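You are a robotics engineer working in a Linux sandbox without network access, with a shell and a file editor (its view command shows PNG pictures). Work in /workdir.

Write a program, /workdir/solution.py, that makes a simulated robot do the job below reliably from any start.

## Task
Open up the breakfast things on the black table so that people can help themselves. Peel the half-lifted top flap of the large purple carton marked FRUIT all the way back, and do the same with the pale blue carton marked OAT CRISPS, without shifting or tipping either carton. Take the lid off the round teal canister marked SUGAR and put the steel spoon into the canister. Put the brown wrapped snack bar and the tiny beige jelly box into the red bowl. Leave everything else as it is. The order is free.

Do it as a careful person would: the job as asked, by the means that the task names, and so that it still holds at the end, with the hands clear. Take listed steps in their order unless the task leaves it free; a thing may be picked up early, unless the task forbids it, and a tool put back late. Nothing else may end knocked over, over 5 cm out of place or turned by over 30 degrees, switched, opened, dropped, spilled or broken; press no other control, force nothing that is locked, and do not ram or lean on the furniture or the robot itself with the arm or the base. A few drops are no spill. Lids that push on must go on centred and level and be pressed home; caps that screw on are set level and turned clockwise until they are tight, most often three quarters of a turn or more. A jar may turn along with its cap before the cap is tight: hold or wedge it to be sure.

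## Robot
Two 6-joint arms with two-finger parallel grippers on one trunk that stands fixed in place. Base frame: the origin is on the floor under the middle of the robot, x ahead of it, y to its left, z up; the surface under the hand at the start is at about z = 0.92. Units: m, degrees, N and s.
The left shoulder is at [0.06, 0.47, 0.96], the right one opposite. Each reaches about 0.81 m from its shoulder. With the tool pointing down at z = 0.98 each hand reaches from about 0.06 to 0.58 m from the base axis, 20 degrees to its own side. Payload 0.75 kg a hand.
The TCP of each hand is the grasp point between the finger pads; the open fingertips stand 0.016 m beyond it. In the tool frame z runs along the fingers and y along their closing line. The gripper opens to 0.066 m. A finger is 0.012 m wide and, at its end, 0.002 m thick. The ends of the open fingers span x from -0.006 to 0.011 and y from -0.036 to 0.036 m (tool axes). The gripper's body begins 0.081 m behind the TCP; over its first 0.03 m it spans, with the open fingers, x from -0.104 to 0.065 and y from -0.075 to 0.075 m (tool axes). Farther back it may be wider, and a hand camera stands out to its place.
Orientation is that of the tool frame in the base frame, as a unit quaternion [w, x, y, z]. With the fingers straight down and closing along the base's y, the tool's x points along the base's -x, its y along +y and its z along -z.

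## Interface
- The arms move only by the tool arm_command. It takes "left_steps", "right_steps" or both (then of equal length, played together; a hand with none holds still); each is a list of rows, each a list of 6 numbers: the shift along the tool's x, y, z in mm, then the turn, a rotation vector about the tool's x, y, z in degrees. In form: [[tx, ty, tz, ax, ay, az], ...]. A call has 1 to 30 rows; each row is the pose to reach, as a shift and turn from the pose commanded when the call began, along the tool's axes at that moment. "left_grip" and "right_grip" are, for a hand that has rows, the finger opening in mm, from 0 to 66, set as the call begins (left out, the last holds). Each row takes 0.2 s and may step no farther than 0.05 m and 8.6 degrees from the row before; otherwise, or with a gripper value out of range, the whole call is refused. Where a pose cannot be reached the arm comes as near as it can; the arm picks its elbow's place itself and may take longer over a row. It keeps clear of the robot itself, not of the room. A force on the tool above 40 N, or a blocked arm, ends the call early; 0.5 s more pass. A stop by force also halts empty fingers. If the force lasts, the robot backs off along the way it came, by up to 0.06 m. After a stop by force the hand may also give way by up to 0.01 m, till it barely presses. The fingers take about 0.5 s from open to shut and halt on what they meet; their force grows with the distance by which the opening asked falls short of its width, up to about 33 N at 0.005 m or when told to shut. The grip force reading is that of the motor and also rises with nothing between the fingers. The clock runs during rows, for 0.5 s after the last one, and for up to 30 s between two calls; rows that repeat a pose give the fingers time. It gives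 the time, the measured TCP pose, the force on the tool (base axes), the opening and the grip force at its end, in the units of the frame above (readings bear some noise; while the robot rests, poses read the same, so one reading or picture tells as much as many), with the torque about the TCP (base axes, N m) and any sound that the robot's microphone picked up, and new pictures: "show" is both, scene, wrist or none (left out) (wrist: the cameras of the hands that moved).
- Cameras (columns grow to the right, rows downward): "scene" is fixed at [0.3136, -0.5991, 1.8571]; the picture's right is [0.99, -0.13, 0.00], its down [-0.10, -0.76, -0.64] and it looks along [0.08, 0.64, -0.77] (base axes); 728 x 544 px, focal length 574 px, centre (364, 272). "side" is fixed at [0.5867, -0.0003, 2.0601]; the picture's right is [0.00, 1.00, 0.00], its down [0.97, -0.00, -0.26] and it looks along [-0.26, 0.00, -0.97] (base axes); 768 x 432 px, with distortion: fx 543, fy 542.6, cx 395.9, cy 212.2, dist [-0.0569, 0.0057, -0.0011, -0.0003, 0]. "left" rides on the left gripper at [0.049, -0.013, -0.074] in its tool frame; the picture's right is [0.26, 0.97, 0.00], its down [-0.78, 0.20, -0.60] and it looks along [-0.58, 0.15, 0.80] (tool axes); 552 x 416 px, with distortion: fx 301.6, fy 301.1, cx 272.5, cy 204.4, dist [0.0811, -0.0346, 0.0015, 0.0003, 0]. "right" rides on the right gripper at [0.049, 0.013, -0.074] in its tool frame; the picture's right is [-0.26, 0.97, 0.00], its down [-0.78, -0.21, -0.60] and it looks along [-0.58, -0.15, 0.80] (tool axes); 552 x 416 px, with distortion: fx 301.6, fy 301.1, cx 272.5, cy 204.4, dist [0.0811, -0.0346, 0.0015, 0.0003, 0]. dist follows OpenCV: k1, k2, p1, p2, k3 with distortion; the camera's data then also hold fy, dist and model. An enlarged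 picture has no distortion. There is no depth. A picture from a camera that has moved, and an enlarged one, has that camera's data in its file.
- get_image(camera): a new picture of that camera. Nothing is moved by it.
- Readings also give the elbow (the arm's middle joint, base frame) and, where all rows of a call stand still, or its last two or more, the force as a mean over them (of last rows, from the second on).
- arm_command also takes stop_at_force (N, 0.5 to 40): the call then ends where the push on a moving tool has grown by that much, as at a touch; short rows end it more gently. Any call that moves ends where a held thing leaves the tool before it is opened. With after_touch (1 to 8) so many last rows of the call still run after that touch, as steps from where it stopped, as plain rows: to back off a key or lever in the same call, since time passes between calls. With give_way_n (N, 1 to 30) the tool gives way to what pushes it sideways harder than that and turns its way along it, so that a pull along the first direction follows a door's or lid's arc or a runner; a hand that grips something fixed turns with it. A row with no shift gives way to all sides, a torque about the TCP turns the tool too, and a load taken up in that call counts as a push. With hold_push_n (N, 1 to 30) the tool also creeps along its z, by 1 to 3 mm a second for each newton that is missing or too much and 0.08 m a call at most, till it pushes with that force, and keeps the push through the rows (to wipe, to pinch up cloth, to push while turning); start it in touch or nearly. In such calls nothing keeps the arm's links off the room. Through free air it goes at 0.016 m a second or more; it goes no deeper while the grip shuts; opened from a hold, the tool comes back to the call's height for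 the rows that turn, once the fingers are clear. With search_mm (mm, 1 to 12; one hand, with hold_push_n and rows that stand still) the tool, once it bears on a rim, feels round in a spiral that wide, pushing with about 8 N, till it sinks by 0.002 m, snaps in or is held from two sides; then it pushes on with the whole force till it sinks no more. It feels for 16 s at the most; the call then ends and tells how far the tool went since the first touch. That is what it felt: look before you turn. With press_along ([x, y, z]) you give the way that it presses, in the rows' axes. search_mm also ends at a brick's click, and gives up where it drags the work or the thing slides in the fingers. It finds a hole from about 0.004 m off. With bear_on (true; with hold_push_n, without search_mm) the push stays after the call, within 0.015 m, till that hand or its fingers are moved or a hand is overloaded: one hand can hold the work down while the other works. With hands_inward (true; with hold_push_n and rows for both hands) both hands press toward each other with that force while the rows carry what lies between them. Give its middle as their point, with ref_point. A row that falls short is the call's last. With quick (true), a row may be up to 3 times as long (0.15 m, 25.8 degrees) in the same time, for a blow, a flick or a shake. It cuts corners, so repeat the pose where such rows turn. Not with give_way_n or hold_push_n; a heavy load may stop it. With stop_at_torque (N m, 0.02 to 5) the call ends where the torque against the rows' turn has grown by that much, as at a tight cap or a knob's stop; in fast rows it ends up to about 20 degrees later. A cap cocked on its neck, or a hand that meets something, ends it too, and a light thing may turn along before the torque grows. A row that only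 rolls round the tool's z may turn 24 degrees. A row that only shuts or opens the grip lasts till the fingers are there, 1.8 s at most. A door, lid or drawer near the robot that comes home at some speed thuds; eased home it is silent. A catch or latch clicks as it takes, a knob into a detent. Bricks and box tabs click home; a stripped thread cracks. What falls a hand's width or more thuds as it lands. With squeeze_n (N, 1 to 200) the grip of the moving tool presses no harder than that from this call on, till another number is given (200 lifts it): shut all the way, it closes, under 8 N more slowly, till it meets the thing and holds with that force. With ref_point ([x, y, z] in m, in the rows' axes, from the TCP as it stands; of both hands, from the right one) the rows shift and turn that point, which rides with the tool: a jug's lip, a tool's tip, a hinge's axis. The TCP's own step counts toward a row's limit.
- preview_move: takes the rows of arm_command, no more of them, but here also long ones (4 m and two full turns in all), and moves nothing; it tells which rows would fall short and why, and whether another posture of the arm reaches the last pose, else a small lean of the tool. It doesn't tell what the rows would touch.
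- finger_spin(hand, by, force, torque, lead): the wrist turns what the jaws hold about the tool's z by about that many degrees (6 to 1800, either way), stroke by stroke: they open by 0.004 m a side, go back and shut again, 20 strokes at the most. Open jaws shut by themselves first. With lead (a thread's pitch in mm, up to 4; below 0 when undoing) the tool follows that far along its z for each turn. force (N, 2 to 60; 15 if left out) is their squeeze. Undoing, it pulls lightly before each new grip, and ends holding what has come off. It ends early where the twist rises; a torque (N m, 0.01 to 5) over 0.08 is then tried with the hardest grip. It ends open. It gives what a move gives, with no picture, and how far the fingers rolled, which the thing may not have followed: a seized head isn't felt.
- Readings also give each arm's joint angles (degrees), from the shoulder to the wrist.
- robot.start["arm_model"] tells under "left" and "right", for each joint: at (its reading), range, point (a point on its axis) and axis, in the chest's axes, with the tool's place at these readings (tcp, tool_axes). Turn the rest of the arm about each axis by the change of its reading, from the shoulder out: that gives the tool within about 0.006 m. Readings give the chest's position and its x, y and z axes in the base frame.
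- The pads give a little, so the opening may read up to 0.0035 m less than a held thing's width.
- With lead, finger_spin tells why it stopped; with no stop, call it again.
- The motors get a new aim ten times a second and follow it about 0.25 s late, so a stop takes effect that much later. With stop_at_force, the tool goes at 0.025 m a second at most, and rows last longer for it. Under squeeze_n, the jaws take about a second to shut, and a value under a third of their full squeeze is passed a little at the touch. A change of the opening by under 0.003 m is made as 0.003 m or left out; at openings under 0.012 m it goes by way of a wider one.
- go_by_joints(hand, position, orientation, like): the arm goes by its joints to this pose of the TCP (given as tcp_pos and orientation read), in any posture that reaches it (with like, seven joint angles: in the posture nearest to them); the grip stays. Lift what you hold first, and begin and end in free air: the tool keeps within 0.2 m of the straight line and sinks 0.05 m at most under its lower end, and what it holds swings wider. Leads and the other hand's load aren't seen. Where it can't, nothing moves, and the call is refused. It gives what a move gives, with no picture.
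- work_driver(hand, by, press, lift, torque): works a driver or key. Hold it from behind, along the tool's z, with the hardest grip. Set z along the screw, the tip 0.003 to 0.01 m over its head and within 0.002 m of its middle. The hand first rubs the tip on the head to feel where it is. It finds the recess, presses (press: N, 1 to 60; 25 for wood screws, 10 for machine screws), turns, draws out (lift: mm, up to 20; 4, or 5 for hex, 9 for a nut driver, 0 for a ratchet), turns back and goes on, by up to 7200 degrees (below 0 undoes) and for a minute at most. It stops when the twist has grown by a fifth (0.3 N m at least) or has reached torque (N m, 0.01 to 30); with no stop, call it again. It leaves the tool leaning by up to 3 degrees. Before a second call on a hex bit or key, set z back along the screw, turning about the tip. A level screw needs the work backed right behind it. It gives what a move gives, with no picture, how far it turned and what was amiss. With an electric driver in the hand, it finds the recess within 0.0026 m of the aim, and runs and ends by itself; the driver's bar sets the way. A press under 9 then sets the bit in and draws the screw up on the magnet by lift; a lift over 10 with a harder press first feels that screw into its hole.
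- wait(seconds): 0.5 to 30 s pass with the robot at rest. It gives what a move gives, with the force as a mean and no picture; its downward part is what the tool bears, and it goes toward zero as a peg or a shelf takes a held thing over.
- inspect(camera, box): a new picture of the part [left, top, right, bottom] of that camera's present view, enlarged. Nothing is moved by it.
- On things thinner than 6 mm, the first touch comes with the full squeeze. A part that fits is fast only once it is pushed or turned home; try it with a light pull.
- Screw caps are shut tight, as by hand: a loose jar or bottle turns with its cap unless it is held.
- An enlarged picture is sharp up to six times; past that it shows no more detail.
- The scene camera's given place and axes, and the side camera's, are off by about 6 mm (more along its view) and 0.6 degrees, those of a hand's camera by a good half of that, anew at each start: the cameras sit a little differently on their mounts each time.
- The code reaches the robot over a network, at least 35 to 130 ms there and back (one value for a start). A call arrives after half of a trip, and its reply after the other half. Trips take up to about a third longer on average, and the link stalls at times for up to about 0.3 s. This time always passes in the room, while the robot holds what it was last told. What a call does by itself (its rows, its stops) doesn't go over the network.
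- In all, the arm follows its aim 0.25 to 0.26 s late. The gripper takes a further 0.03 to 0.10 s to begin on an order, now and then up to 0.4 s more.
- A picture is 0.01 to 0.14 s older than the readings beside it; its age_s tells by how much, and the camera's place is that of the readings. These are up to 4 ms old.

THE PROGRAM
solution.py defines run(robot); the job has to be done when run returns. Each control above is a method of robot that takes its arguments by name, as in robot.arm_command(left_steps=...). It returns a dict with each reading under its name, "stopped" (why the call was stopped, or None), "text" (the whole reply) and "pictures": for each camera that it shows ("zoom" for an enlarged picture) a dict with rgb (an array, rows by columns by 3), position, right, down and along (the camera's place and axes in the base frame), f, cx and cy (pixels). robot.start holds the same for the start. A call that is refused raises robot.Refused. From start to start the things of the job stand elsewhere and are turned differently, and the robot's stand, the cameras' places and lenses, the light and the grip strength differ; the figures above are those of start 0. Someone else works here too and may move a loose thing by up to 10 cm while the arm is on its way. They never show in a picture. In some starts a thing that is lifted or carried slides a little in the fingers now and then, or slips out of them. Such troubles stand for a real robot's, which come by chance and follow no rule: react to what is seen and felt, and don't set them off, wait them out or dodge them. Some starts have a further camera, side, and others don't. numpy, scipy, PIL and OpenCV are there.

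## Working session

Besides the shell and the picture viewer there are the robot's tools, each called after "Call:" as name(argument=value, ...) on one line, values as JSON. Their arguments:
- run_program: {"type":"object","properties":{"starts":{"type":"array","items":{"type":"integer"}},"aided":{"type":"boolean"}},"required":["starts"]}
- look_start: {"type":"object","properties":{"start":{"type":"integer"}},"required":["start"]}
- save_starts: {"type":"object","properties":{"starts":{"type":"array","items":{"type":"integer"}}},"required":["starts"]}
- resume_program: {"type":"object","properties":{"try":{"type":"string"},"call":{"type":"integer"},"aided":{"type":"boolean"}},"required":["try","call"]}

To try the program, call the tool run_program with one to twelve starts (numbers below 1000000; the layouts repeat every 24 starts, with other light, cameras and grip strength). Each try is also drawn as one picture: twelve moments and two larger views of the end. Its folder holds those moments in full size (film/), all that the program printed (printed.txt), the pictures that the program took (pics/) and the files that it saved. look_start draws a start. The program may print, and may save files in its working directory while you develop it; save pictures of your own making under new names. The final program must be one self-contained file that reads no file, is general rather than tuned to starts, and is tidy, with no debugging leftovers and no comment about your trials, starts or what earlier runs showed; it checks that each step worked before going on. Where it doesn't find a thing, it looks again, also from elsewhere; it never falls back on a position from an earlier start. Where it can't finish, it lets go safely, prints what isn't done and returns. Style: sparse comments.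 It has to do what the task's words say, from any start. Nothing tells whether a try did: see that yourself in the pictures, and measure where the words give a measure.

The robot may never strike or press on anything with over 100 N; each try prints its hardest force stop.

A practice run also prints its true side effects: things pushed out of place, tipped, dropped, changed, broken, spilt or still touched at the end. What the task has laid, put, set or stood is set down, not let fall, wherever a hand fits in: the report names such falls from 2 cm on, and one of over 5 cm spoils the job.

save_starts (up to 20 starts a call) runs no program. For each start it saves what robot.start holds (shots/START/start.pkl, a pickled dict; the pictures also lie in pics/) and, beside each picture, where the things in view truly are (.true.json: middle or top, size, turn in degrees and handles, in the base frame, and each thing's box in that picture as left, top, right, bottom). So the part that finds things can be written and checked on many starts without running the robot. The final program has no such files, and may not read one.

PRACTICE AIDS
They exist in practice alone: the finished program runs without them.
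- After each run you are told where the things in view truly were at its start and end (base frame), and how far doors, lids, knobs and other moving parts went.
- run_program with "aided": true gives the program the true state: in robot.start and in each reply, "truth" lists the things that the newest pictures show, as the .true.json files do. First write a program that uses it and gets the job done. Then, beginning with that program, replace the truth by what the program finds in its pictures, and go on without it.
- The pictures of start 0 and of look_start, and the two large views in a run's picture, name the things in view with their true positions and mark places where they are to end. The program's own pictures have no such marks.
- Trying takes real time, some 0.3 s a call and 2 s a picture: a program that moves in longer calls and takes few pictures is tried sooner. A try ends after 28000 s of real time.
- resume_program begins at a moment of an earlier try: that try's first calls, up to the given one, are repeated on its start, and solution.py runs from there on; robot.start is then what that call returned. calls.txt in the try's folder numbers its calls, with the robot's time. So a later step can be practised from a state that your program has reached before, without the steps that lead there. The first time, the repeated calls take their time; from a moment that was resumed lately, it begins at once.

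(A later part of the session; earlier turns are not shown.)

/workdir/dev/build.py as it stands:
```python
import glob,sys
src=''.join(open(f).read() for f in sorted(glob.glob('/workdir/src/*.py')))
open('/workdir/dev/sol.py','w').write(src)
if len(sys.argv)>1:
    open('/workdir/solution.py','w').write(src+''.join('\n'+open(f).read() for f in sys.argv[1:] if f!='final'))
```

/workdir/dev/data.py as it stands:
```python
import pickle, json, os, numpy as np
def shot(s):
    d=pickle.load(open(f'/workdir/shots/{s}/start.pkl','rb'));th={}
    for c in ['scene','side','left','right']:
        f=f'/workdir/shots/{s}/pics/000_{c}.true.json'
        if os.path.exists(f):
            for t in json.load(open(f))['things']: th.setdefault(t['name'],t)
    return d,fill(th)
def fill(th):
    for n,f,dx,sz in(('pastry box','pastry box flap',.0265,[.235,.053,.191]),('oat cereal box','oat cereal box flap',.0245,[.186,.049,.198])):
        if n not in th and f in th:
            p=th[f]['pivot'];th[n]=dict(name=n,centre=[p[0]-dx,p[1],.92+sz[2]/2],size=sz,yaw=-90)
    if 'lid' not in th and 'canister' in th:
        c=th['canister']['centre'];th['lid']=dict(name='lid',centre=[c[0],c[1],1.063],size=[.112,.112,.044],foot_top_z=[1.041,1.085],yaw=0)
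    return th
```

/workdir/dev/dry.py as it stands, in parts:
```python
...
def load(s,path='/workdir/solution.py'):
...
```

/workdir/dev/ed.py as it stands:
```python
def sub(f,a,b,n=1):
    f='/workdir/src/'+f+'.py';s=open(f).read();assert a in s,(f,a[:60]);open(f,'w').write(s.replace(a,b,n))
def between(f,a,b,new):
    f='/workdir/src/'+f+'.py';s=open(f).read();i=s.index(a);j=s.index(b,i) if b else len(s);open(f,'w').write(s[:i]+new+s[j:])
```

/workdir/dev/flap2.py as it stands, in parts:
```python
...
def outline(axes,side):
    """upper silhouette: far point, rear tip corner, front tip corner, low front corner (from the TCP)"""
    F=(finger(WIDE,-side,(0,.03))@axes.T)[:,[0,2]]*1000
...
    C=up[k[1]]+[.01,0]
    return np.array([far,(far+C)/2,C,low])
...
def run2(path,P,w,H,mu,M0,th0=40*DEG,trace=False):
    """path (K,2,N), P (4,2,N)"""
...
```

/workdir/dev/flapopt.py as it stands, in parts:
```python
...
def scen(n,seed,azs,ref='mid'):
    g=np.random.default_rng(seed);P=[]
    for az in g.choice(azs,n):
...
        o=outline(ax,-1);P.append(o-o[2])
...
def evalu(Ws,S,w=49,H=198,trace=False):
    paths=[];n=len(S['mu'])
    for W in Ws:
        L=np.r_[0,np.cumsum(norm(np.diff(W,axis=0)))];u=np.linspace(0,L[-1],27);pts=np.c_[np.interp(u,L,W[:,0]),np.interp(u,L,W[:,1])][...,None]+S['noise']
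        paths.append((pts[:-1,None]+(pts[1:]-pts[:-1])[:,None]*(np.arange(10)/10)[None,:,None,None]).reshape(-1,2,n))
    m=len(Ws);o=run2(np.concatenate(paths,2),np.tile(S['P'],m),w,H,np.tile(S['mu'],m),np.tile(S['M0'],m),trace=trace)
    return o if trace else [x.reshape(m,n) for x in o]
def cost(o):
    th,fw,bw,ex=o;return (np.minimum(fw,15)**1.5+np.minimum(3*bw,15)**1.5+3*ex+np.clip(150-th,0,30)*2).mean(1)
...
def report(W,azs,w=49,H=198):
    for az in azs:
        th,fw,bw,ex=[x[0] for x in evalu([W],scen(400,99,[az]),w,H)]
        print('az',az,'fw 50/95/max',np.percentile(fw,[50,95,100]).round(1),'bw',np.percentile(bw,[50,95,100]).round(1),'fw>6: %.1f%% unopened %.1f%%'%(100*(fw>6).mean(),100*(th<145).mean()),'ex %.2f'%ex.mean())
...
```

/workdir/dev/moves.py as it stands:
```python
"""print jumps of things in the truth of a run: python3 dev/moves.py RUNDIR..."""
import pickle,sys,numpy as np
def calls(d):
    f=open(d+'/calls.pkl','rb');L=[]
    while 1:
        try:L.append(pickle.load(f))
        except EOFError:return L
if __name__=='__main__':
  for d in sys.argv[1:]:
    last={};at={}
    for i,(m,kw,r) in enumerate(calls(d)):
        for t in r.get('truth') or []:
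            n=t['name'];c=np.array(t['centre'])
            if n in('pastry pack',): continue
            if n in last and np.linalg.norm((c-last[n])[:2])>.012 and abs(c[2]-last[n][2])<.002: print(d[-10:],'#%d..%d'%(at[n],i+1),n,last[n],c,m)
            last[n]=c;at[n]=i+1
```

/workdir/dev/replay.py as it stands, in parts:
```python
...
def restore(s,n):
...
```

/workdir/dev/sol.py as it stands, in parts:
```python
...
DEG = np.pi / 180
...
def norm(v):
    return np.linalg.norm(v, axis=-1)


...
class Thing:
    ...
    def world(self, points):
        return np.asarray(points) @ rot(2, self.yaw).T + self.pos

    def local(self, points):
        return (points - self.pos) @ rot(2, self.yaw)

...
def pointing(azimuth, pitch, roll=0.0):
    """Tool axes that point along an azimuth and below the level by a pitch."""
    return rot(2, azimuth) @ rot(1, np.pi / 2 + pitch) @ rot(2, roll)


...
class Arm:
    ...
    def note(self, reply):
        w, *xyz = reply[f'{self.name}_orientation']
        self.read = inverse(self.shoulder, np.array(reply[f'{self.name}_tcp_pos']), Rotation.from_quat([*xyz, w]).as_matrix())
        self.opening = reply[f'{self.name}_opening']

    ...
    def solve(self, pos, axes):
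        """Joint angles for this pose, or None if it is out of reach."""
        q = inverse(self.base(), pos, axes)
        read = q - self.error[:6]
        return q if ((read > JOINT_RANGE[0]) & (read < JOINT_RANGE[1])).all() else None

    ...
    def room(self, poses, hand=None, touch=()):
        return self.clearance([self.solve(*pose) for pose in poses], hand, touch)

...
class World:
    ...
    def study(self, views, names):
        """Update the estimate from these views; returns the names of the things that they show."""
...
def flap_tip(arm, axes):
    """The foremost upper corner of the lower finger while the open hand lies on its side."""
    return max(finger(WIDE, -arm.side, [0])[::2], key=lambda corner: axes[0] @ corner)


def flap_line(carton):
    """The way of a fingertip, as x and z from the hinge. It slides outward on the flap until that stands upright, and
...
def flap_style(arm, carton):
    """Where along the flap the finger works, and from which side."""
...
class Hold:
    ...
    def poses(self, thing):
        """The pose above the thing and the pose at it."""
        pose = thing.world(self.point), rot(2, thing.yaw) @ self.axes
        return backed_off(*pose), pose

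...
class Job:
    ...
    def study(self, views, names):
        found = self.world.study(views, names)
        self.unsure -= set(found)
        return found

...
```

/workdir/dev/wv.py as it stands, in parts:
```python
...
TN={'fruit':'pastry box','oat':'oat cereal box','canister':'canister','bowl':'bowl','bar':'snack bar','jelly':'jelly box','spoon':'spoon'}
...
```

View /workdir/view/m.png

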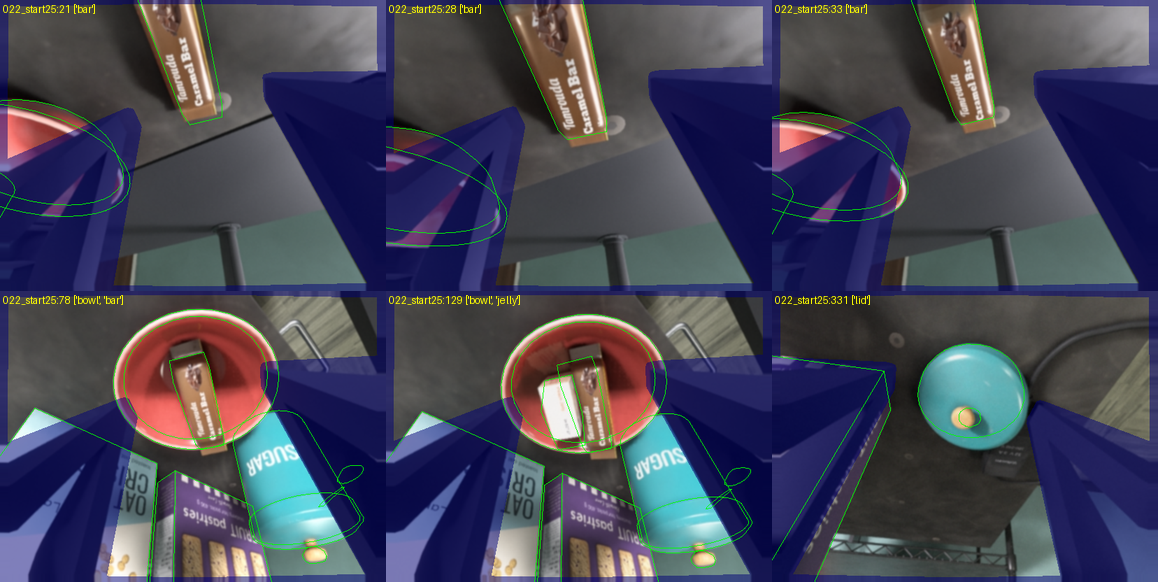

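```bash
cd /workdir && cat dev/t_end.py; cat dev/flap2.py | head -120
```

```text
"""believed low tip corner against the true flap in the last calls of each push"""
from replay import *
import replay
from moves import calls
for d in sorted(glob.glob('runs/%s_start*'%sys.argv[1])):
    L=calls(d);replay.rdir=lambda s:d
    for n in sorted(int(f[-7:-4]) for f in glob.glob(d+'/study_*.pkl')):
        if not all(m=='arm_command' for m,_,_ in L[n:n+22]): continue
        J,views,names,truth=restore(0,n)
        if len(names)!=1 or names[0] not in CARTONS: continue
        J.world.study(views,names);k=names[0];arm=views[0].camera;c=J.things[k];out=[]
        for m,kw,r in L[n:]:
            if m!='arm_command': break
            T=[t for t in r['truth'] if t['name']==TN[k]+' flap'][0];arm.note(r);pos,axes=arm.pose
            x,_,z=c.local(pos+axes@flap_tip(arm,axes))-np.multiply(c.size,[.5,0,1]);a=T['now']*DEG
            out.append('%.0f,%.0f:%.0f'%(x*1000,z*1000,T['now']))
        print(d[9:],k[:3],' '.join(out[-int(sys.argv[2])-3:-3]))
"""2-DoF (flap, tilt) quasi-static model, vectorised over scenarios; mm"""
import sys;sys.path.insert(0,'/workdir/dev')
from wv import *
TAB,BEND=13.5,105*DEG
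def outline(axes,side):
    """upper silhouette: far point, rear tip corner, front tip corner, low front corner (from the TCP)"""
    F=(finger(WIDE,-side,(0,.03))@axes.T)[:,[0,2]]*1000
    up=F[[0,2]];k=up[:,0].argsort();far=F[[4,6]][k[1]];low=F[[1,3]][k[1]]
    C=up[k[1]]+[.01,0]
    return np.array([far,(far+C)/2,C,low])
def dot(a,b): return a[0]*b[0]+a[1]*b[1]
def run2(path,P,w,H,mu,M0,th0=40*DEG,trace=False):
    """path (K,2,N), P (4,2,N)"""
    N=path.shape[2];th=np.full(N,th0);al=np.zeros(N);mx=np.zeros(N);mn=np.zeros(N);T=[];fail=np.zeros(N);ex=np.zeros(N)
    S=P[1:]-P[:-1];Nn=np.stack([-S[:,1],S[:,0]],1)/np.hypot(S[:,0],S[:,1])[:,None]
    for p0,p1 in zip(path,path[1:]):
        fall=np.clip(-al,-.002,.002);a1=al+fall
        q=p1-a1*np.array([p1[1]+H,-(p1[0]+w*(a1<0))]);v=p1-p0
        c,s=np.cos(th),np.sin(th);e=np.array([-w*c-TAB*np.cos(th-BEND),w*s+TAB*np.sin(th-BEND)])
        D=((e-q-P[:3])*Nn).sum(1);k=D.argmax(0);i=np.arange(N);pen=-D[k,i];n=Nn[k,:,i].T;p=e
        pen=np.where((pen<2.5)&(th<150*DEG),pen,-1)
        for j in(2,3):
            t=q+P[j];r=-t[0]*c+t[1]*s;h=t[0]*s+t[1]*c;use=(h>pen)&(r<w)&(h<3)
            pen=np.where(use,h,pen);n=np.where(use,np.array([s,c]),n);p=np.where(use,t,p)
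        a=np.array([p[1],-p[0]]);bf=a+[[H],[0]];bb=bf-[[0],[w]];t=np.array([n[1],-n[0]]);M=M0*(1-abs(al)/(w/H))
        b=np.where(al<0,bb,bf);na=np.maximum(dot(n,a),2)
        dth=np.clip(pen/na,0,.05);f=n+mu*np.tanh(40*dot(t,v-b*fall-a*dth))*t;fa=np.maximum(dot(f,a),1e-3)
        fw,bw=dot(f,bf)/fa,-dot(f,bb)/fa;ok=(pen<=0)|((fw<M)&(bw<M))
        ex+=np.clip(np.maximum(fw,bw)-5.6,0,4)*dth
        back=np.where(al==0,bw>fw,al<0);b=np.where(back,bb,bf);nb=dot(n,b);nb=np.where(abs(nb)<5,5,nb);pen0=pen+nb*fall
        dT=pen0/nb;f=n+mu*np.tanh(40*dot(t,v-b*dT))*t;lam=np.where(back,-M,M)/dot(f,b)
        okT=(lam>0)&(lam*dot(f,a)<=1)&((al!=0)|((dT<0)==back))
        u=v+n*(pen0-dot(n,v));det=a[0]*b[1]-a[1]*b[0];det=np.where(abs(det)<300,300*np.sign(det+1e-9),det)
        sth,sal=(u[0]*b[1]-u[1]*b[0])/det,(a[0]*u[1]-a[1]*u[0])/det
        Ms=np.where(back,-M,M);fs=np.array([b[1]-a[1]*Ms,a[0]*Ms-b[0]])/det
        okS=(abs(dot(fs,t))<=mu*dot(fs,n))&(sth>=0);held=(al!=0)&(pen0>-.02)
        ok=np.where(held,~okS&~okT,ok|(al!=0));okT=(okT&~(held&okS))|(sth<0)
        th=np.minimum(th+np.where(ok,dth,np.where(okT,0,np.clip(sth,0,.03))),170*DEG)
        new=al+np.where(ok,fall,np.clip(np.where(okT,dT,sal),-.004,.004));al=np.where(new*al<0,0,np.clip(new,-.2,.2))
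        mx=np.maximum(mx,al);mn=np.minimum(mn,al)
        if trace: T.append((th/DEG,al*H))
    return np.array(T) if trace else (th/DEG,mx*H,-mn*H,ex)
if __name__=='__main__':
    for run,k,side,rows in pickle.load(open('dev/flaplog.pkl','rb')):
        if k!='oat': continue
        rows=[r for r in rows[:-3] if r[2]<125];w,_,H=np.multiply(SIZES[k],1000);pts=np.array([r[0][[0,2]]*1000+[.5,0] for r in rows])
        path=np.array([a+(b-a)*u for a,b in zip(pts,pts[1:]) for u in np.arange(14)/14]+[pts[-1]])
        M0=np.array([6.6,7,7.5,8.2]);T=run2(np.repeat(path[...,None],4,2),np.repeat(outline(rows[5][1],side)[...,None],4,2),w,H,float(sys.argv[1]),M0,trace=True)[13::14]
        piv=np.array([r[3]-rows[0][3] for r in rows])*1000
        print(run,'true fw %.0f bw %.0f end %.0f'%(piv.max(),-piv.min(),rows[-1][2]),'| fw',T[:,1].max(0).round(),'bw',-T[:,1].min(0).round(),'end',T[-1,0].round())
```

```bash
cd /workdir && cat > dev/t_push.py <<'E'
"""believed tip (x,z from hinge) : true flap angle / pivot shift, through each first oat push"""
from replay import *
import replay
from moves import calls
def pushes(pat,want='oat'):
  for d in sorted(glob.glob('runs/%s_start*'%pat)):
    L=calls(d);replay.rdir=lambda s:d
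    for n in sorted(int(f[-7:-4]) for f in glob.glob(d+'/study_*.pkl')):
        if not all(m=='arm_command' for m,_,_ in L[n:n+22]): continue
        J,views,names,truth=restore(0,n)
        if names!=[want]: continue
        J.world.study(views,names);k=names[0];arm=views[0].camera;c=J.things[k];out=[];p0=None
        for m,kw,r in L[n:]:
            if m!='arm_command': break
            T=[t for t in r['truth'] if t['name']==TN[k]+' flap'][0];arm.note(r);pos,axes=arm.pose;p0=p0 or T['pivot']
            x,y,z=c.local(pos+axes@flap_tip(arm,axes))-np.multiply(c.size,[.5,0,1])
            out.append((x*1000,z*1000,T['now'],*(np.subtract(T['pivot'],p0)*1000)))
        yield d,np.array(out)[:-3],(y,np.arctan2(axes[1,2],axes[0,2])/DEG,norm(pos-arm.shoulder));break
if __name__=='__main__':
  R=list(pushes(sys.argv[1]));pickle.dump(R,open('/tmp/push.pkl','wb'))
  for d,A,st in R:
    A=A[(A[:,2]>41)&(A[:,2]<140)][:18]
    print(d[7:].replace('start',''),'y%.0f az%.0f r%.2f'%(st[0]*1000,st[1],st[2]),' '.join('%.0f,%.0f:%.0f%s'%(x,z,a,'/%.0f'%dx if abs(dx)>1.5 else '') for x,z,a,dx,dy,dz in A))
E
OMP_NUM_THREADS=1 python3 dev/t_push.py '02[12]'
```

```text
1_11 y-56 az22 r0.55 -24,12:41 -19,10:41 -16,15:48 -14,19:54 -12,24:63 -9,29:71 -5,32:75/3 -2,35:81/2 -0,37:88 4,38:93 9,38:99 14,39:106 19,36:114 23,33:121 27,29:130 29,26:136
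1_12 y-57 az12 r0.54 -17,14:47 -14,19:55 -11,24:67 -9,29:72 -6,32:73/5 -4,35:76/5 -0,38:90 5,39:98 10,40:105 14,39:110 18,36:118 22,33:126 26,31:132 29,26:140
1_13 y-56 az13 r0.52 -17,14:47 -14,20:57 -13,24:64 -9,30:73 -7,32:73/3 -3,35:78/5 -0,38:90 5,38:97 10,39:104 14,40:110 18,35:118 23,34:124 27,29:135 29,28:137
1_15 y-57 az13 r0.53 -17,15:47 -14,19:55 -12,23:65 -9,29:72 -6,31:72/5 -3,36:77/6 -0,38:91 4,39:98 9,39:106 14,40:111 20,37:120 22,31:128 27,32:133 28,27:139
1_16 y-42 az12 r0.52 -17,15:46 -15,20:53 -12,24:62 -9,29:72 -6,31:73/3 -4,36:75/5 0,38:83/5 5,39:92/4 9,39:103 14,39:110 18,36:117 22,33:126 28,30:136
1_21 y-59 az24 r0.57 -19,11:42 -16,16:49 -15,20:55 -11,25:65 -8,29:75 -6,33:76/2 -3,35:77/5 -0,37:90 5,38:98 9,39:103 14,40:110 18,35:116 23,33:125 27,29:133
2_17 y-54 az12 r0.54 -16,13:46 -15,19:54 -11,25:65 -9,29:72 -7,32:74/3 -2,35:80/4 -1,37:88 4,38:95 9,39:103 14,40:109 18,37:115 22,36:121 26,29:131 30,28:138
2_18 y-58 az13 r0.54 -19,11:41 -17,15:48 -14,21:58 -12,25:65 -9,29:71/2 -6,32:72/4 -4,36:84 0,39:90 4,39:94/2 8,39:99/2 14,40:107/2 18,37:113/2 22,34:120/2 26,30:129/2 30,24:139/2
2_19 y-54 az13 r0.53 -19,10:42 -16,14:47 -14,19:56 -13,24:64 -10,29:72 -6,33:73/4 -3,34:76/6 -0,38:90 5,39:96 9,39:101/2 15,40:108/2 18,37:113/2 24,35:122/2 27,28:131/2 28,27:135/2
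2_23 y-24 az12 r0.53 -17,15:48 -14,19:56 -12,24:65 -9,30:75 -6,33:75/4 -3,35:78/5 0,38:92 4,39:96 9,39:104 14,40:110 19,37:118 23,33:126 27,29:135 29,27:139
2_24 y-59 az29 r0.57 -19,11:42 -16,16:50 -14,21:57 -11,26:67 -8,29:72/2 -6,31:75/3 -4,35:82/2 -0,38:91 4,38:97 10,38:105 14,40:109 19,39:116 24,33:125 26,31:131 30,28:137
2_25 y-59 az29 r0.58 -24,11:42 -19,11:44 -16,15:51 -14,20:57 -11,24:64 -9,29:73 -6,32:78 -3,35:86 0,38:94 5,38:99 9,38:104 13,38:106/2 18,41:108/8 22,30:108/12 26,33:108/12 30,24:108/13 32,22:108/15 33,22:108/17
2_27 y-56 az28 r0.56 -18,12:44 -16,15:50 -14,19:56 -12,24:65 -10,29:73 -6,32:76/2 -4,35:85 0,37:91 4,38:97 10,39:104 13,39:108 18,36:116 23,34:124 27,31:130 28,27:137
2_44 y-42 az13 r0.53 -16,14:48 -15,19:55 -12,24:66 -9,30:74 -6,32:74/5 -3,35:78/5 0,38:92 4,38:98 10,39:105 14,40:111 19,37:118 22,34:124 27,31:132 30,28:138
```

```bash
cd /workdir; cat dev/flapopt.py
```

```text
from flap2 import *
import os
PITCH=float(os.environ.get('PITCH',26));ROLL=float(os.environ.get('ROLL',0))
def scen(n,seed,azs,ref='mid'):
    g=np.random.default_rng(seed);P=[]
    for az in g.choice(azs,n):
        ax=pointing(az*DEG+g.normal(0,.01),(PITCH+g.normal(0,1.2))*DEG,-np.pi/2+ROLL*az*DEG)
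        o=outline(ax,-1);P.append(o-o[2])
    return dict(P=np.stack(P,-1),mu=g.uniform(.8,1.3,n),M0=g.uniform(7.2,8.3,n),noise=g.normal(0,1.7,(1,2,n))+g.normal(0,1,(27,2,n))*np.array([.9,1.2])[:,None])
def evalu(Ws,S,w=49,H=198,trace=False):
    paths=[];n=len(S['mu'])
    for W in Ws:
        L=np.r_[0,np.cumsum(norm(np.diff(W,axis=0)))];u=np.linspace(0,L[-1],27);pts=np.c_[np.interp(u,L,W[:,0]),np.interp(u,L,W[:,1])][...,None]+S['noise']
        paths.append((pts[:-1,None]+(pts[1:]-pts[:-1])[:,None]*(np.arange(10)/10)[None,:,None,None]).reshape(-1,2,n))
    m=len(Ws);o=run2(np.concatenate(paths,2),np.tile(S['P'],m),w,H,np.tile(S['mu'],m),np.tile(S['M0'],m),trace=trace)
    return o if trace else [x.reshape(m,n) for x in o]
def cost(o):
    th,fw,bw,ex=o;return (np.minimum(fw,15)**1.5+np.minimum(3*bw,15)**1.5+3*ex+np.clip(150-th,0,30)*2).mean(1)
def full(x,w=49): return np.vstack([[-w-3,x[1]],x.reshape(-1,2),[w-20,8]])
def report(W,azs,w=49,H=198):
    for az in azs:
        th,fw,bw,ex=[x[0] for x in evalu([W],scen(400,99,[az]),w,H)]
        print('az',az,'fw 50/95/max',np.percentile(fw,[50,95,100]).round(1),'bw',np.percentile(bw,[50,95,100]).round(1),'fw>6: %.1f%% unopened %.1f%%'%(100*(fw>6).mean(),100*(th<145).mean()),'ex %.2f'%ex.mean())
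if __name__=='__main__':
    azs=[int(a) for a in sys.argv[1].split(',')]
    x=np.array([(-20,10),(-14,16),(-10,26),(-4,34),(7,37),(18,32),(27,21)],float).ravel();sg=np.full(len(x),2.5)
    g=np.random.default_rng(0)
    for it in range(70):
        X=x+sg*g.normal(0,1,(24,len(x)));X[:,1]=np.clip(X[:,1],9,12);X[:,3]=np.maximum(X[:,3],9);c=cost(evalu([full(a) for a in X],scen(100,it,azs)));k=c.argsort()[:6]
        sg=np.maximum(.8*sg+.2*np.sqrt(((X[k]-x)**2).mean(0)),.5);x=X[k].mean(0)
    print(azs,'cost %.1f'%np.median(c),x.round(1).reshape(-1,2).tolist());report(full(x),(0,12,25,40))
```

```bash
cd /workdir && cat > /tmp/cur.py <<'E'
import sys;sys.path.insert(0,'/workdir/dev')
from flapopt import *
W=np.array([(-52,10.7),(-19,10.5),(-9,29),(0,37.7),(14,39.3),(27,30),(34,19),(27,7)],float)
print('current path, pitch',PITCH,'cost',cost(evalu([W],scen(400,1,[12,25]))));report(W,(12,28))
E
for p in 26 20 17 14; do PITCH=$p ROLL=.4 OMP_NUM_THREADS=1 python3 /tmp/cur.py; done; (PITCH=17 ROLL=.4 OMP_NUM_THREADS=1 python3 dev/flapopt.py 0,12,25 > /tmp/o17 & PITCH=13 ROLL=.3 OMP_NUM_THREADS=1 python3 dev/flapopt.py 0,12,25 > /tmp/o13; wait); cat /tmp/o17 /tmp/o13
```

```text
current path, pitch 26.0 cost [18.26]
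az 12 fw 50/95/max [ 2.4  5.6 29.7] bw [-0.   2.8 11.8] fw>6: 4.2% unopened 0.2% ex 2.84
az 28 fw 50/95/max [ 2.4  5.9 29.7] bw [-0.   4.1 12.6] fw>6: 4.8% unopened 0.2% ex 2.85
current path, pitch 20.0 cost [15.6]
az 12 fw 50/95/max [ 2.6  5.6 29.7] bw [-0.   0.   7.5] fw>6: 4.2% unopened 0.2% ex 3.03
az 28 fw 50/95/max [ 2.5  5.6 29.7] bw [-0.   0.1  7.5] fw>6: 4.2% unopened 0.2% ex 2.94
current path, pitch 17.0 cost [16.04]
az 12 fw 50/95/max [ 2.7  6.2 29.7] bw [-0.   0.   3.6] fw>6: 5.2% unopened 0.2% ex 3.19
az 28 fw 50/95/max [ 2.6  5.6 29.7] bw [-0.   0.   3.6] fw>6: 4.2% unopened 0.2% ex 3.10
current path, pitch 14.0 cost [16.67]
az 12 fw 50/95/max [ 2.8  6.4 29.7] bw [-0.   0.   0.7] fw>6: 6.0% unopened 0.2% ex 3.32
az 28 fw 50/95/max [ 2.7  6.2 29.7] bw [-0.   0.   0.3] fw>6: 5.2% unopened 0.2% ex 3.22
[0, 12, 25] cost 9.2 [[-13.4, 9.7], [-18.4, 9.0], [-10.5, 27.7], [-1.5, 38.7], [14.2, 42.0], [22.1, 34.1], [27.6, 21.5]]
az 0 fw 50/95/max [0.6 3.5 8.8] bw [-0.   1.6 10.3] fw>6: 1.0% unopened 0.0% ex 1.25
az 12 fw 50/95/max [0.6 3.4 8.8] bw [-0.   1.  10.8] fw>6: 1.0% unopened 0.0% ex 1.23
az 25 fw 50/95/max [0.5 3.4 8.8] bw [-0.   0.9 10.2] fw>6: 1.0% unopened 0.0% ex 1.21
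az 40 fw 50/95/max [0.5 3.1 8.8] bw [-0.   1.4 10.6] fw>6: 1.0% unopened 0.0% ex 1.18
[0, 12, 25] cost 8.8 [[-12.9, 9.3], [-18.3, 9.2], [-11.6, 29.0], [-2.2, 39.3], [14.0, 42.7], [21.7, 35.4], [27.9, 20.9]]
az 0 fw 50/95/max [0.5 3.8 7.6] bw [-0.   0.8  9.7] fw>6: 1.2% unopened 0.0% ex 1.12
az 12 fw 50/95/max [0.5 3.7 7.3] bw [-0.   0.7  8.7] fw>6: 1.0% unopened 0.0% ex 1.11
az 25 fw 50/95/max [0.5 3.5 6.9] bw [-0.   0.6  8.7] fw>6: 0.8% unopened 0.0% ex 1.08
az 40 fw 50/95/max [0.5 3.3 6.9] bw [-0.   0.3  9.4] fw>6: 0.2% unopened 0.0% ex 1.05
```

```bash
cd /workdir && python3 - <<'E'
import sys;sys.path.insert(0,'/workdir/dev')
from ed import *
between('h_plan','def flap_line(carton):','def flap_style(','''def flap_line(carton):
    """The way of a fingertip, as x and z from the hinge, and the hand's pitch. The tip slides outward on the flap and the
    finger passes close under the tuck tab: any lower would tip the carton, any higher would lift it by the tab."""
    width = carton.size[0]
    return [(-width - 0.09, 0.021, 17), (-width - 0.025, 0.0115, 17), (-0.0185, 0.0105, 17), (-0.0102, width - 0.021, 17),
            (-0.001, width - 0.011, 17), (0.014, width - 0.008, 17), (width - 0.023, width - 0.018, 20),
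            (width - 0.015, 0.019, 24), (width - 0.022, 0.007, 27)]


def flap_poses(arm, carton, style):
    (y, azimuth), poses = style, []
    for x, z, pitch in flap_line(carton):
        axes = pointing(azimuth, pitch * DEG, arm.side * np.pi / 2 + azimuth / 3)
        poses.append((carton.world([x + carton.size[0] / 2, y, z + carton.size[2]]) - axes @ flap_tip(arm, axes), axes))
    return poses


''')
E
python3 dev/build.py final && cat > dev/t_style.py <<'E'
import sys;sys.path.insert(0,'/workdir/dev')
from dry import *
np.set_printoptions(precision=0,suppress=True)
def one(s):
    G,R,T=load(s);J=G['Job'](R);J.study([],list(T));out='L%-2d'%s;D=np.pi/180
    for n,h in(('oat','right'),('fruit','left')):
        arm=J.arms[h];c=J.things[n];st=G['flap_style'](arm,c)
        if st is None: out+=' none';continue
        P=G['flap_poses'](arm,c,st);Q=np.array([arm.solve(*p) for p in P])/D;low=[]
        for pos,ax in P[2:]:
            F=c.local(G['finger'](.066,-arm.side,np.arange(0,.075,.003))@ax.T+pos);m=abs(F[:,0])<c.size[0]/2+.002
            low.append((F[m,2].min()-c.size[2])*1000 if m.any() else 99)
        out+=' | y%.0f az%.0f q3 %.0f..%.0f q4min %.0f low %.0f,%.0f,%.0f room%.0f'%(st[0]*1000,st[1]/D,Q[1,3],Q[-1,3],Q[:,4].min(),low[0],low[-2],low[-1],1000*arm.room(P,G['hand_balls'](.066),(n,)))
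        J.things[n].flap=170*D
    return out
from multiprocessing import Pool
for o in Pool(2).map(one,range(24)): print(o)
E
OMP_NUM_THREADS=1 python3 dev/t_style.py
```

```text
L0  | y-55 az29 q3 -55..-12 q4min 19 low 4,17,6 room-2 | y20 az-0 q3 75..45 q4min 39 low 5,18,7 room-3
L1  | y-55 az29 q3 -54..-12 q4min 19 low 4,17,6 room-2 | y20 az-0 q3 75..44 q4min 38 low 5,18,7 room-3
L2  | y-55 az29 q3 -54..-12 q4min 19 low 4,17,6 room-2 | y20 az-0 q3 75..45 q4min 38 low 5,18,7 room-3
L3  | y-55 az28 q3 -55..-12 q4min 18 low 4,17,6 room-2 | y20 az-0 q3 74..45 q4min 41 low 5,18,7 room-3
L4  | y-55 az29 q3 -55..-12 q4min 18 low 4,17,6 room-2 | y20 az-0 q3 75..45 q4min 40 low 5,18,7 room-3
L5  | y-20 az0 q3 -73..-45 q4min 40 low 5,17,7 room4 | y55 az-28 q3 58..11 q4min 17 low 3,17,7 room-9
L6  | y-55 az11 q3 -65..-27 q4min 27 low 5,17,6 room4 | y55 az-23 q3 51..7 q4min 16 low 3,17,7 room-7
L7  | y-40 az10 q3 -67..-29 q4min 27 low 5,17,6 room4 | y55 az-26 q3 53..9 q4min 17 low 3,17,7 room-8
L8  | y-20 az0 q3 -73..-45 q4min 42 low 5,17,7 room4 | y55 az-28 q3 59..11 q4min 16 low 3,17,7 room-9
L9  | y-55 az14 q3 -69..-34 q4min 33 low 4,17,6 room4 | y20 az-0 q3 74..46 q4min 43 low 5,18,7 room-3
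L10 | y-20 az0 q3 -73..-46 q4min 46 low 5,17,7 room4 | y55 az-13 q3 71..34 q4min 31 low 4,17,7 room-4
L11 | y-55 az11 q3 -65..-27 q4min 27 low 5,17,6 room4 | y55 az-23 q3 50..7 q4min 16 low 3,17,7 room-7
L12 | y-55 az12 q3 -68..-32 q4min 29 low 5,17,6 room4 | y40 az-12 q3 71..32 q4min 30 low 4,17,7 room-4
L13 | y-20 az12 q3 -70..-35 q4min 34 low 5,17,6 room4 | y20 az-12 q3 71..35 q4min 33 low 4,17,7 room-4
L14 | y-55 az11 q3 -65..-27 q4min 27 low 5,17,6 room4 | y55 az-24 q3 51..8 q4min 16 low 3,17,7 room-7
L15 | y-40 az13 q3 -70..-35 q4min 33 low 5,17,6 room4 | y20 az-12 q3 72..35 q4min 32 low 4,17,7 room-4
L16 | y-20 az12 q3 -70..-35 q4min 33 low 5,17,6 room4 | y40 az-13 q3 71..35 q4min 31 low 4,17,7 room-4
L17 | y-55 az12 q3 -68..-31 q4min 29 low 5,17,6 room4 | y55 az-12 q3 70..31 q4min 28 low 4,17,7 room-4
L18 | y-55 az13 q3 -69..-34 q4min 32 low 5,17,6 room4 | y20 az-0 q3 74..46 q4min 45 low 5,18,7 room-3
L19 | y-40 az13 q3 -70..-35 q4min 32 low 5,17,6 room4 | y20 az-12 q3 72..35 q4min 32 low 4,17,7 room-4
L20 | y-20 az12 q3 -70..-35 q4min 33 low 5,17,6 room4 | y40 az-12 q3 71..34 q4min 31 low 4,17,7 room-4
L21 | y-55 az24 q3 -47..-8 q4min 17 low 4,17,6 room0 | y55 az-11 q3 68..26 q4min 26 low 4,17,7 room-3
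L22 | y-55 az14 q3 -69..-34 q4min 34 low 4,17,6 room4 | y20 az-0 q3 74..46 q4min 42 low 5,18,7 room-3
L23 | y-20 az0 q3 -73..-46 q4min 46 low 5,17,7 room4 | y55 az-13 q3 71..34 q4min 31 low 4,17,7 room-4
```

```bash
cd /workdir && python3 - <<'E'
import sys;sys.path.insert(0,'/workdir/dev')
from ed import *
sub('h_plan','(-width - 0.025, 0.0115, 17), (-0.0185, 0.0105, 17)','(-width - 0.025, 0.012, 17), (-0.0185, 0.0113, 17)')
E
cat > /tmp/cur.py <<'E'
import sys;sys.path.insert(0,'/workdir/dev')
from flapopt import *
for W in ([(-52,11.7),(-18.5,11.3),(-10.2,28),(-1,38),(14,41),(26,31),(34,19),(27,7)],[(-52,11.7),(-18.5,11.3),(-11,28),(-1.5,38.7),(14,41.8),(26,31),(34,19),(27,7)],[(-52,11.7),(-20,11.3),(-11.5,28),(-1.5,38.7),(14,41),(26,31),(34,19),(27,7)]):
  W=np.array(W,float);print('cost',cost(evalu([W],scen(400,1,[12,25]))));report(W,(12,28))
E
PITCH=17 ROLL=.33 OMP_NUM_THREADS=1 python3 /tmp/cur.py; grep study runs/022_start24/dev.txt | sed -n 8,30p | cut -c1-120
```

```text
cost [13.06]
az 12 fw 50/95/max [ 2.2  4.9 10.3] bw [-0.   0.4  8.7] fw>6: 1.8% unopened 0.0% ex 2.47
az 28 fw 50/95/max [ 2.1  4.8 10.3] bw [-0.   0.3  8.7] fw>6: 1.5% unopened 0.0% ex 2.43
cost [12.99]
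az 12 fw 50/95/max [2.  4.3 6.9] bw [-0.   1.6 11.8] fw>6: 0.8% unopened 0.0% ex 2.17
az 28 fw 50/95/max [1.9 4.3 7.8] bw [-0.   1.9 11.3] fw>6: 0.8% unopened 0.0% ex 2.14
cost [12.81]
az 12 fw 50/95/max [2.2 4.5 9.3] bw [-0.   0.8  8.8] fw>6: 1.0% unopened 0.0% ex 2.39
az 28 fw 50/95/max [2.1 4.4 9.3] bw [-0.   0.9  9.5] fw>6: 1.0% unopened 0.0% ex 2.35
  study82 ['bar', 'bowl'] found ['bowl', 'bar'] :: bowl 0,-1/0 | bar 2,1/-1 cpu0.5
  study84 ['bowl', 'canister', 'fruit', 'oat', 'spoon'] found ['bowl', 'canister', 'fruit', 'oat', 'spoon'] :: bowl 0,-1
  study100 ['jelly'] found [] :: jelly? cpu2.5
  study116 ['jelly'] found ['jelly'] :: jelly 0,0/0 cpu1.8
  study120 ['jelly'] found [] :: jelly 0,0/0 cpu0.5
  study124 ['jelly', ''] found ['jelly'] :: jelly 0,1/0 cpu0.4
  study128 ['jelly'] found [] :: jelly 0,1/0 cpu0.5
  study132 ['jelly', ''] found ['jelly'] :: jelly 0,1/0 cpu0.4
  study136 ['jelly'] found [] :: jelly 0,1/0 cpu0.5
  study140 ['jelly', ''] found ['jelly'] :: jelly -1,1/0 cpu0.5
  study144 ['jelly'] found [] :: jelly -1,1/0 cpu0.5
  study148 ['jelly', ''] found ['jelly'] :: jelly -1,1/0 cpu0.4
  study152 ['jelly'] found [] :: jelly -1,1/0 cpu0.5
  study156 ['jelly', ''] found ['jelly'] :: jelly -1,1/0 cpu0.4
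  study160 ['jelly'] found ['jelly'] :: jelly 0,1/0 cpu0.6
  study167 ['jelly'] found ['jelly'] :: jelly 0,1/0 cpu0.3
  study186 ['bowl'] found ['bowl'] :: bowl 0,-1/0 cpu0.4
  study193 ['bowl'] found ['bowl'] :: bowl 0,-1/0 cpu0.4
  study207 ['jelly', 'bowl'] found ['bowl', 'jelly'] :: bowl 0,-1/0 | jelly 1,-1/0 cpu0.5
  study209 ['bowl', 'canister', 'fruit', 'oat', 'spoon'] found ['bowl', 'canister', 'fruit', 'oat', 'spoon'] :: bowl 0,-
  study213 ['oat'] found ['oat'] :: oat -1,-1/-0 fl40(40) piv[0.574, -0.042, 1.118] cpu0.4
  study222 ['oat'] found ['oat'] :: oat 0,-1/-0 fl40(40) piv[0.574, -0.042, 1.118] cpu0.3
  study258 ['oat'] found ['oat'] :: oat -1,0/0 fl170(170) piv[0.575, -0.042, 1.118] cpu0.5
```

```bash
cd /workdir && cat > /tmp/tr.py <<'E'
import sys;sys.path.insert(0,'/workdir/dev')
from flapopt import *
W=np.array(eval(sys.argv[1]),float);S=scen(3,1,[12]);S['noise']*=0;S['mu'][:]=1;S['M0'][:]=(7.2,7.8,8.3)
T=evalu([W],S,trace=True)[9::10]
L=np.r_[0,np.cumsum(norm(np.diff(W,axis=0)))];u=np.linspace(0,L[-1],27)[1:];P=np.c_[np.interp(u,L,W[:,0]),np.interp(u,L,W[:,1])]
print(' '.join('%.0f,%.0f:%.0f/%.0f,%.0f,%.0f'%(*p,t[0,1],*t[1]) for p,t in zip(P,T))[70:])
E
PITCH=26 ROLL=.4 python3 /tmp/tr.py "[(-52,10.7),(-19,10.5),(-9,29),(0,37.7),(14,39.3),(27,30),(34,19),(27,7)]"
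PITCH=17 ROLL=.33 python3 /tmp/tr.py "[(-52,11.7),(-18.5,11.3),(-10.2,28),(-1,38),(14,41),(26,31),(34,19),(27,7)]"
PITCH=17 ROLL=.33 python3 /tmp/tr.py "[(-52,9.7),(-13.4,9.7),(-18.4,9),(-10.5,27.7),(-1.5,38.7),(14,42),(22,34),(27.6,21),(29,8)]"
```

```text
:40/0,0,0 -23,11:40/0,0,0 -19,11:40/0,0,0 -17,15:46/0,0,0 -14,19:53/0,0,0 -12,23:63/0,0,0 -10,27:70/0,0,0 -7,31:78/0,0,0 -3,34:84/0,0,0 -0,38:90/0,0,0 5,38:97/0,0,0 9,39:104/0,0,0 14,39:110/0,0,0 18,36:116/0,0,0 22,34:124/0,0,0 26,31:131/0,0,0 29,27:138/0,0,0 31,23:145/0,0,0 34,19:153/0,0,0 32,15:157/0,0,0 29,11:163/0,0,0
:40/0,0,0 -23,11:40/0,0,0 -18,11:40/0,0,0 -16,16:44/0,0,0 -14,20:55/0,0,0 -12,24:64/0,0,0 -10,29:71/0,0,0 -6,32:79/0,0,0 -3,36:85/0,0,0 1,38:91/0,0,0 5,39:98/0,0,0 10,40:104/0,0,0 15,41:110/0,0,0 18,37:117/0,0,0 22,34:124/0,0,0 26,31:131/0,0,0 28,27:138/0,0,0 31,23:145/0,0,0 34,19:153/0,0,0 32,15:158/0,0,0 29,11:163/0,0,0
:40/0,0,0 -21,10:40/0,0,0 -16,10:40/0,0,0 -16,9:40/0,0,0 -18,11:40/0,0,0 -16,16:45/0,0,0 -14,20:56/0,0,0 -12,25:65/0,0,0 -9,30:73/0,0,0 -6,33:80/0,0,0 -3,37:86/0,0,0 2,39:93/0,0,0 7,40:100/0,0,0 12,42:106/0,0,0 16,40:112/0,0,0 20,36:119/0,0,0 23,32:126/0,0,0 25,28:134/0,0,0 27,23:142/0,0,0 28,18:150/0,0,0 28,13:159/0,0,0
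```

```bash
cd /workdir && git status 2>/dev/null | head -1; cat > dev/flapfit.py <<'E'
from flap2 import *
import itertools
R=pickle.load(open('/tmp/push.pkl','rb'))
MU=[.2,.35,.5,.65,.8,1,1.3];M0=[5,5.5,6,6.5,7,7.5,8];DX=np.arange(-2,3.1,1);DZ=np.arange(-3,3.1,1)
G=np.array(list(itertools.product(MU,M0,DX,DZ))).T;tot=0;best=[]
for d,A,(y,az,_) in R:
    A=A[:np.argmax(A[:,0]>17)+1];A=A[A[:,0]>-32]
    ax=pointing(az*DEG,26*DEG,-np.pi/2+.4*az*DEG);o=outline(ax,-1);o=o-o[2];pts=A[:,:2]
    path=np.array([a+(b-a)*u for a,b in zip(pts,pts[1:]) for u in np.arange(1,15)/14])
    T=run2(path[...,None]+G[2:][None],np.repeat(o[...,None],G.shape[1],2),49,198,G[0],G[1],trace=True)[13::14]
    e=np.minimum(((T[:,0]-A[1:,2,None])/2.5)**2,6)+np.minimum(((T[:,1]-A[1:,3,None])/1.3)**2,6)
    e=e.sum(0)+(G[2]-.5)**2/1.5+G[3]**2/1.5;E=e.reshape(len(MU),len(M0),-1);tot=tot+E.min(2);best.append((d,E,T,A))
print('rows mu',MU,'cols M0',M0);print(tot.round())
i,j=np.unravel_index(tot.argmin(),tot.shape)
for d,E,T,A in best[::3]+best[-3:-2]:
    k=E[i,j].argmin();n=np.ravel_multi_index((i,j,k),E.shape);print(d[5:],G[2:,n],'%.0f'%E[i,j,k],' '.join('%.0f/%.0f(%.0f/%.0f)'%(*t,a[2],a[3]) for t,a in zip(T[2:,:,n],A[3:])))
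E
OMP_NUM_THREADS=1 python3 dev/flapfit.py
```

```text
Traceback (most recent call last):
  File "/workdir/dev/flapfit.py", line 11, in <module>
    e=np.minimum(((T[:,0]-A[1:,2,None])/2.5)**2,6)+np.minimum(((T[:,1]-A[1:,3,None])/1.3)**2,6)
                   ~~~~~~^~~~~~~~~~~~~
ValueError: operands could not be broadcast together with shapes (12,2058) (13,1) 
```

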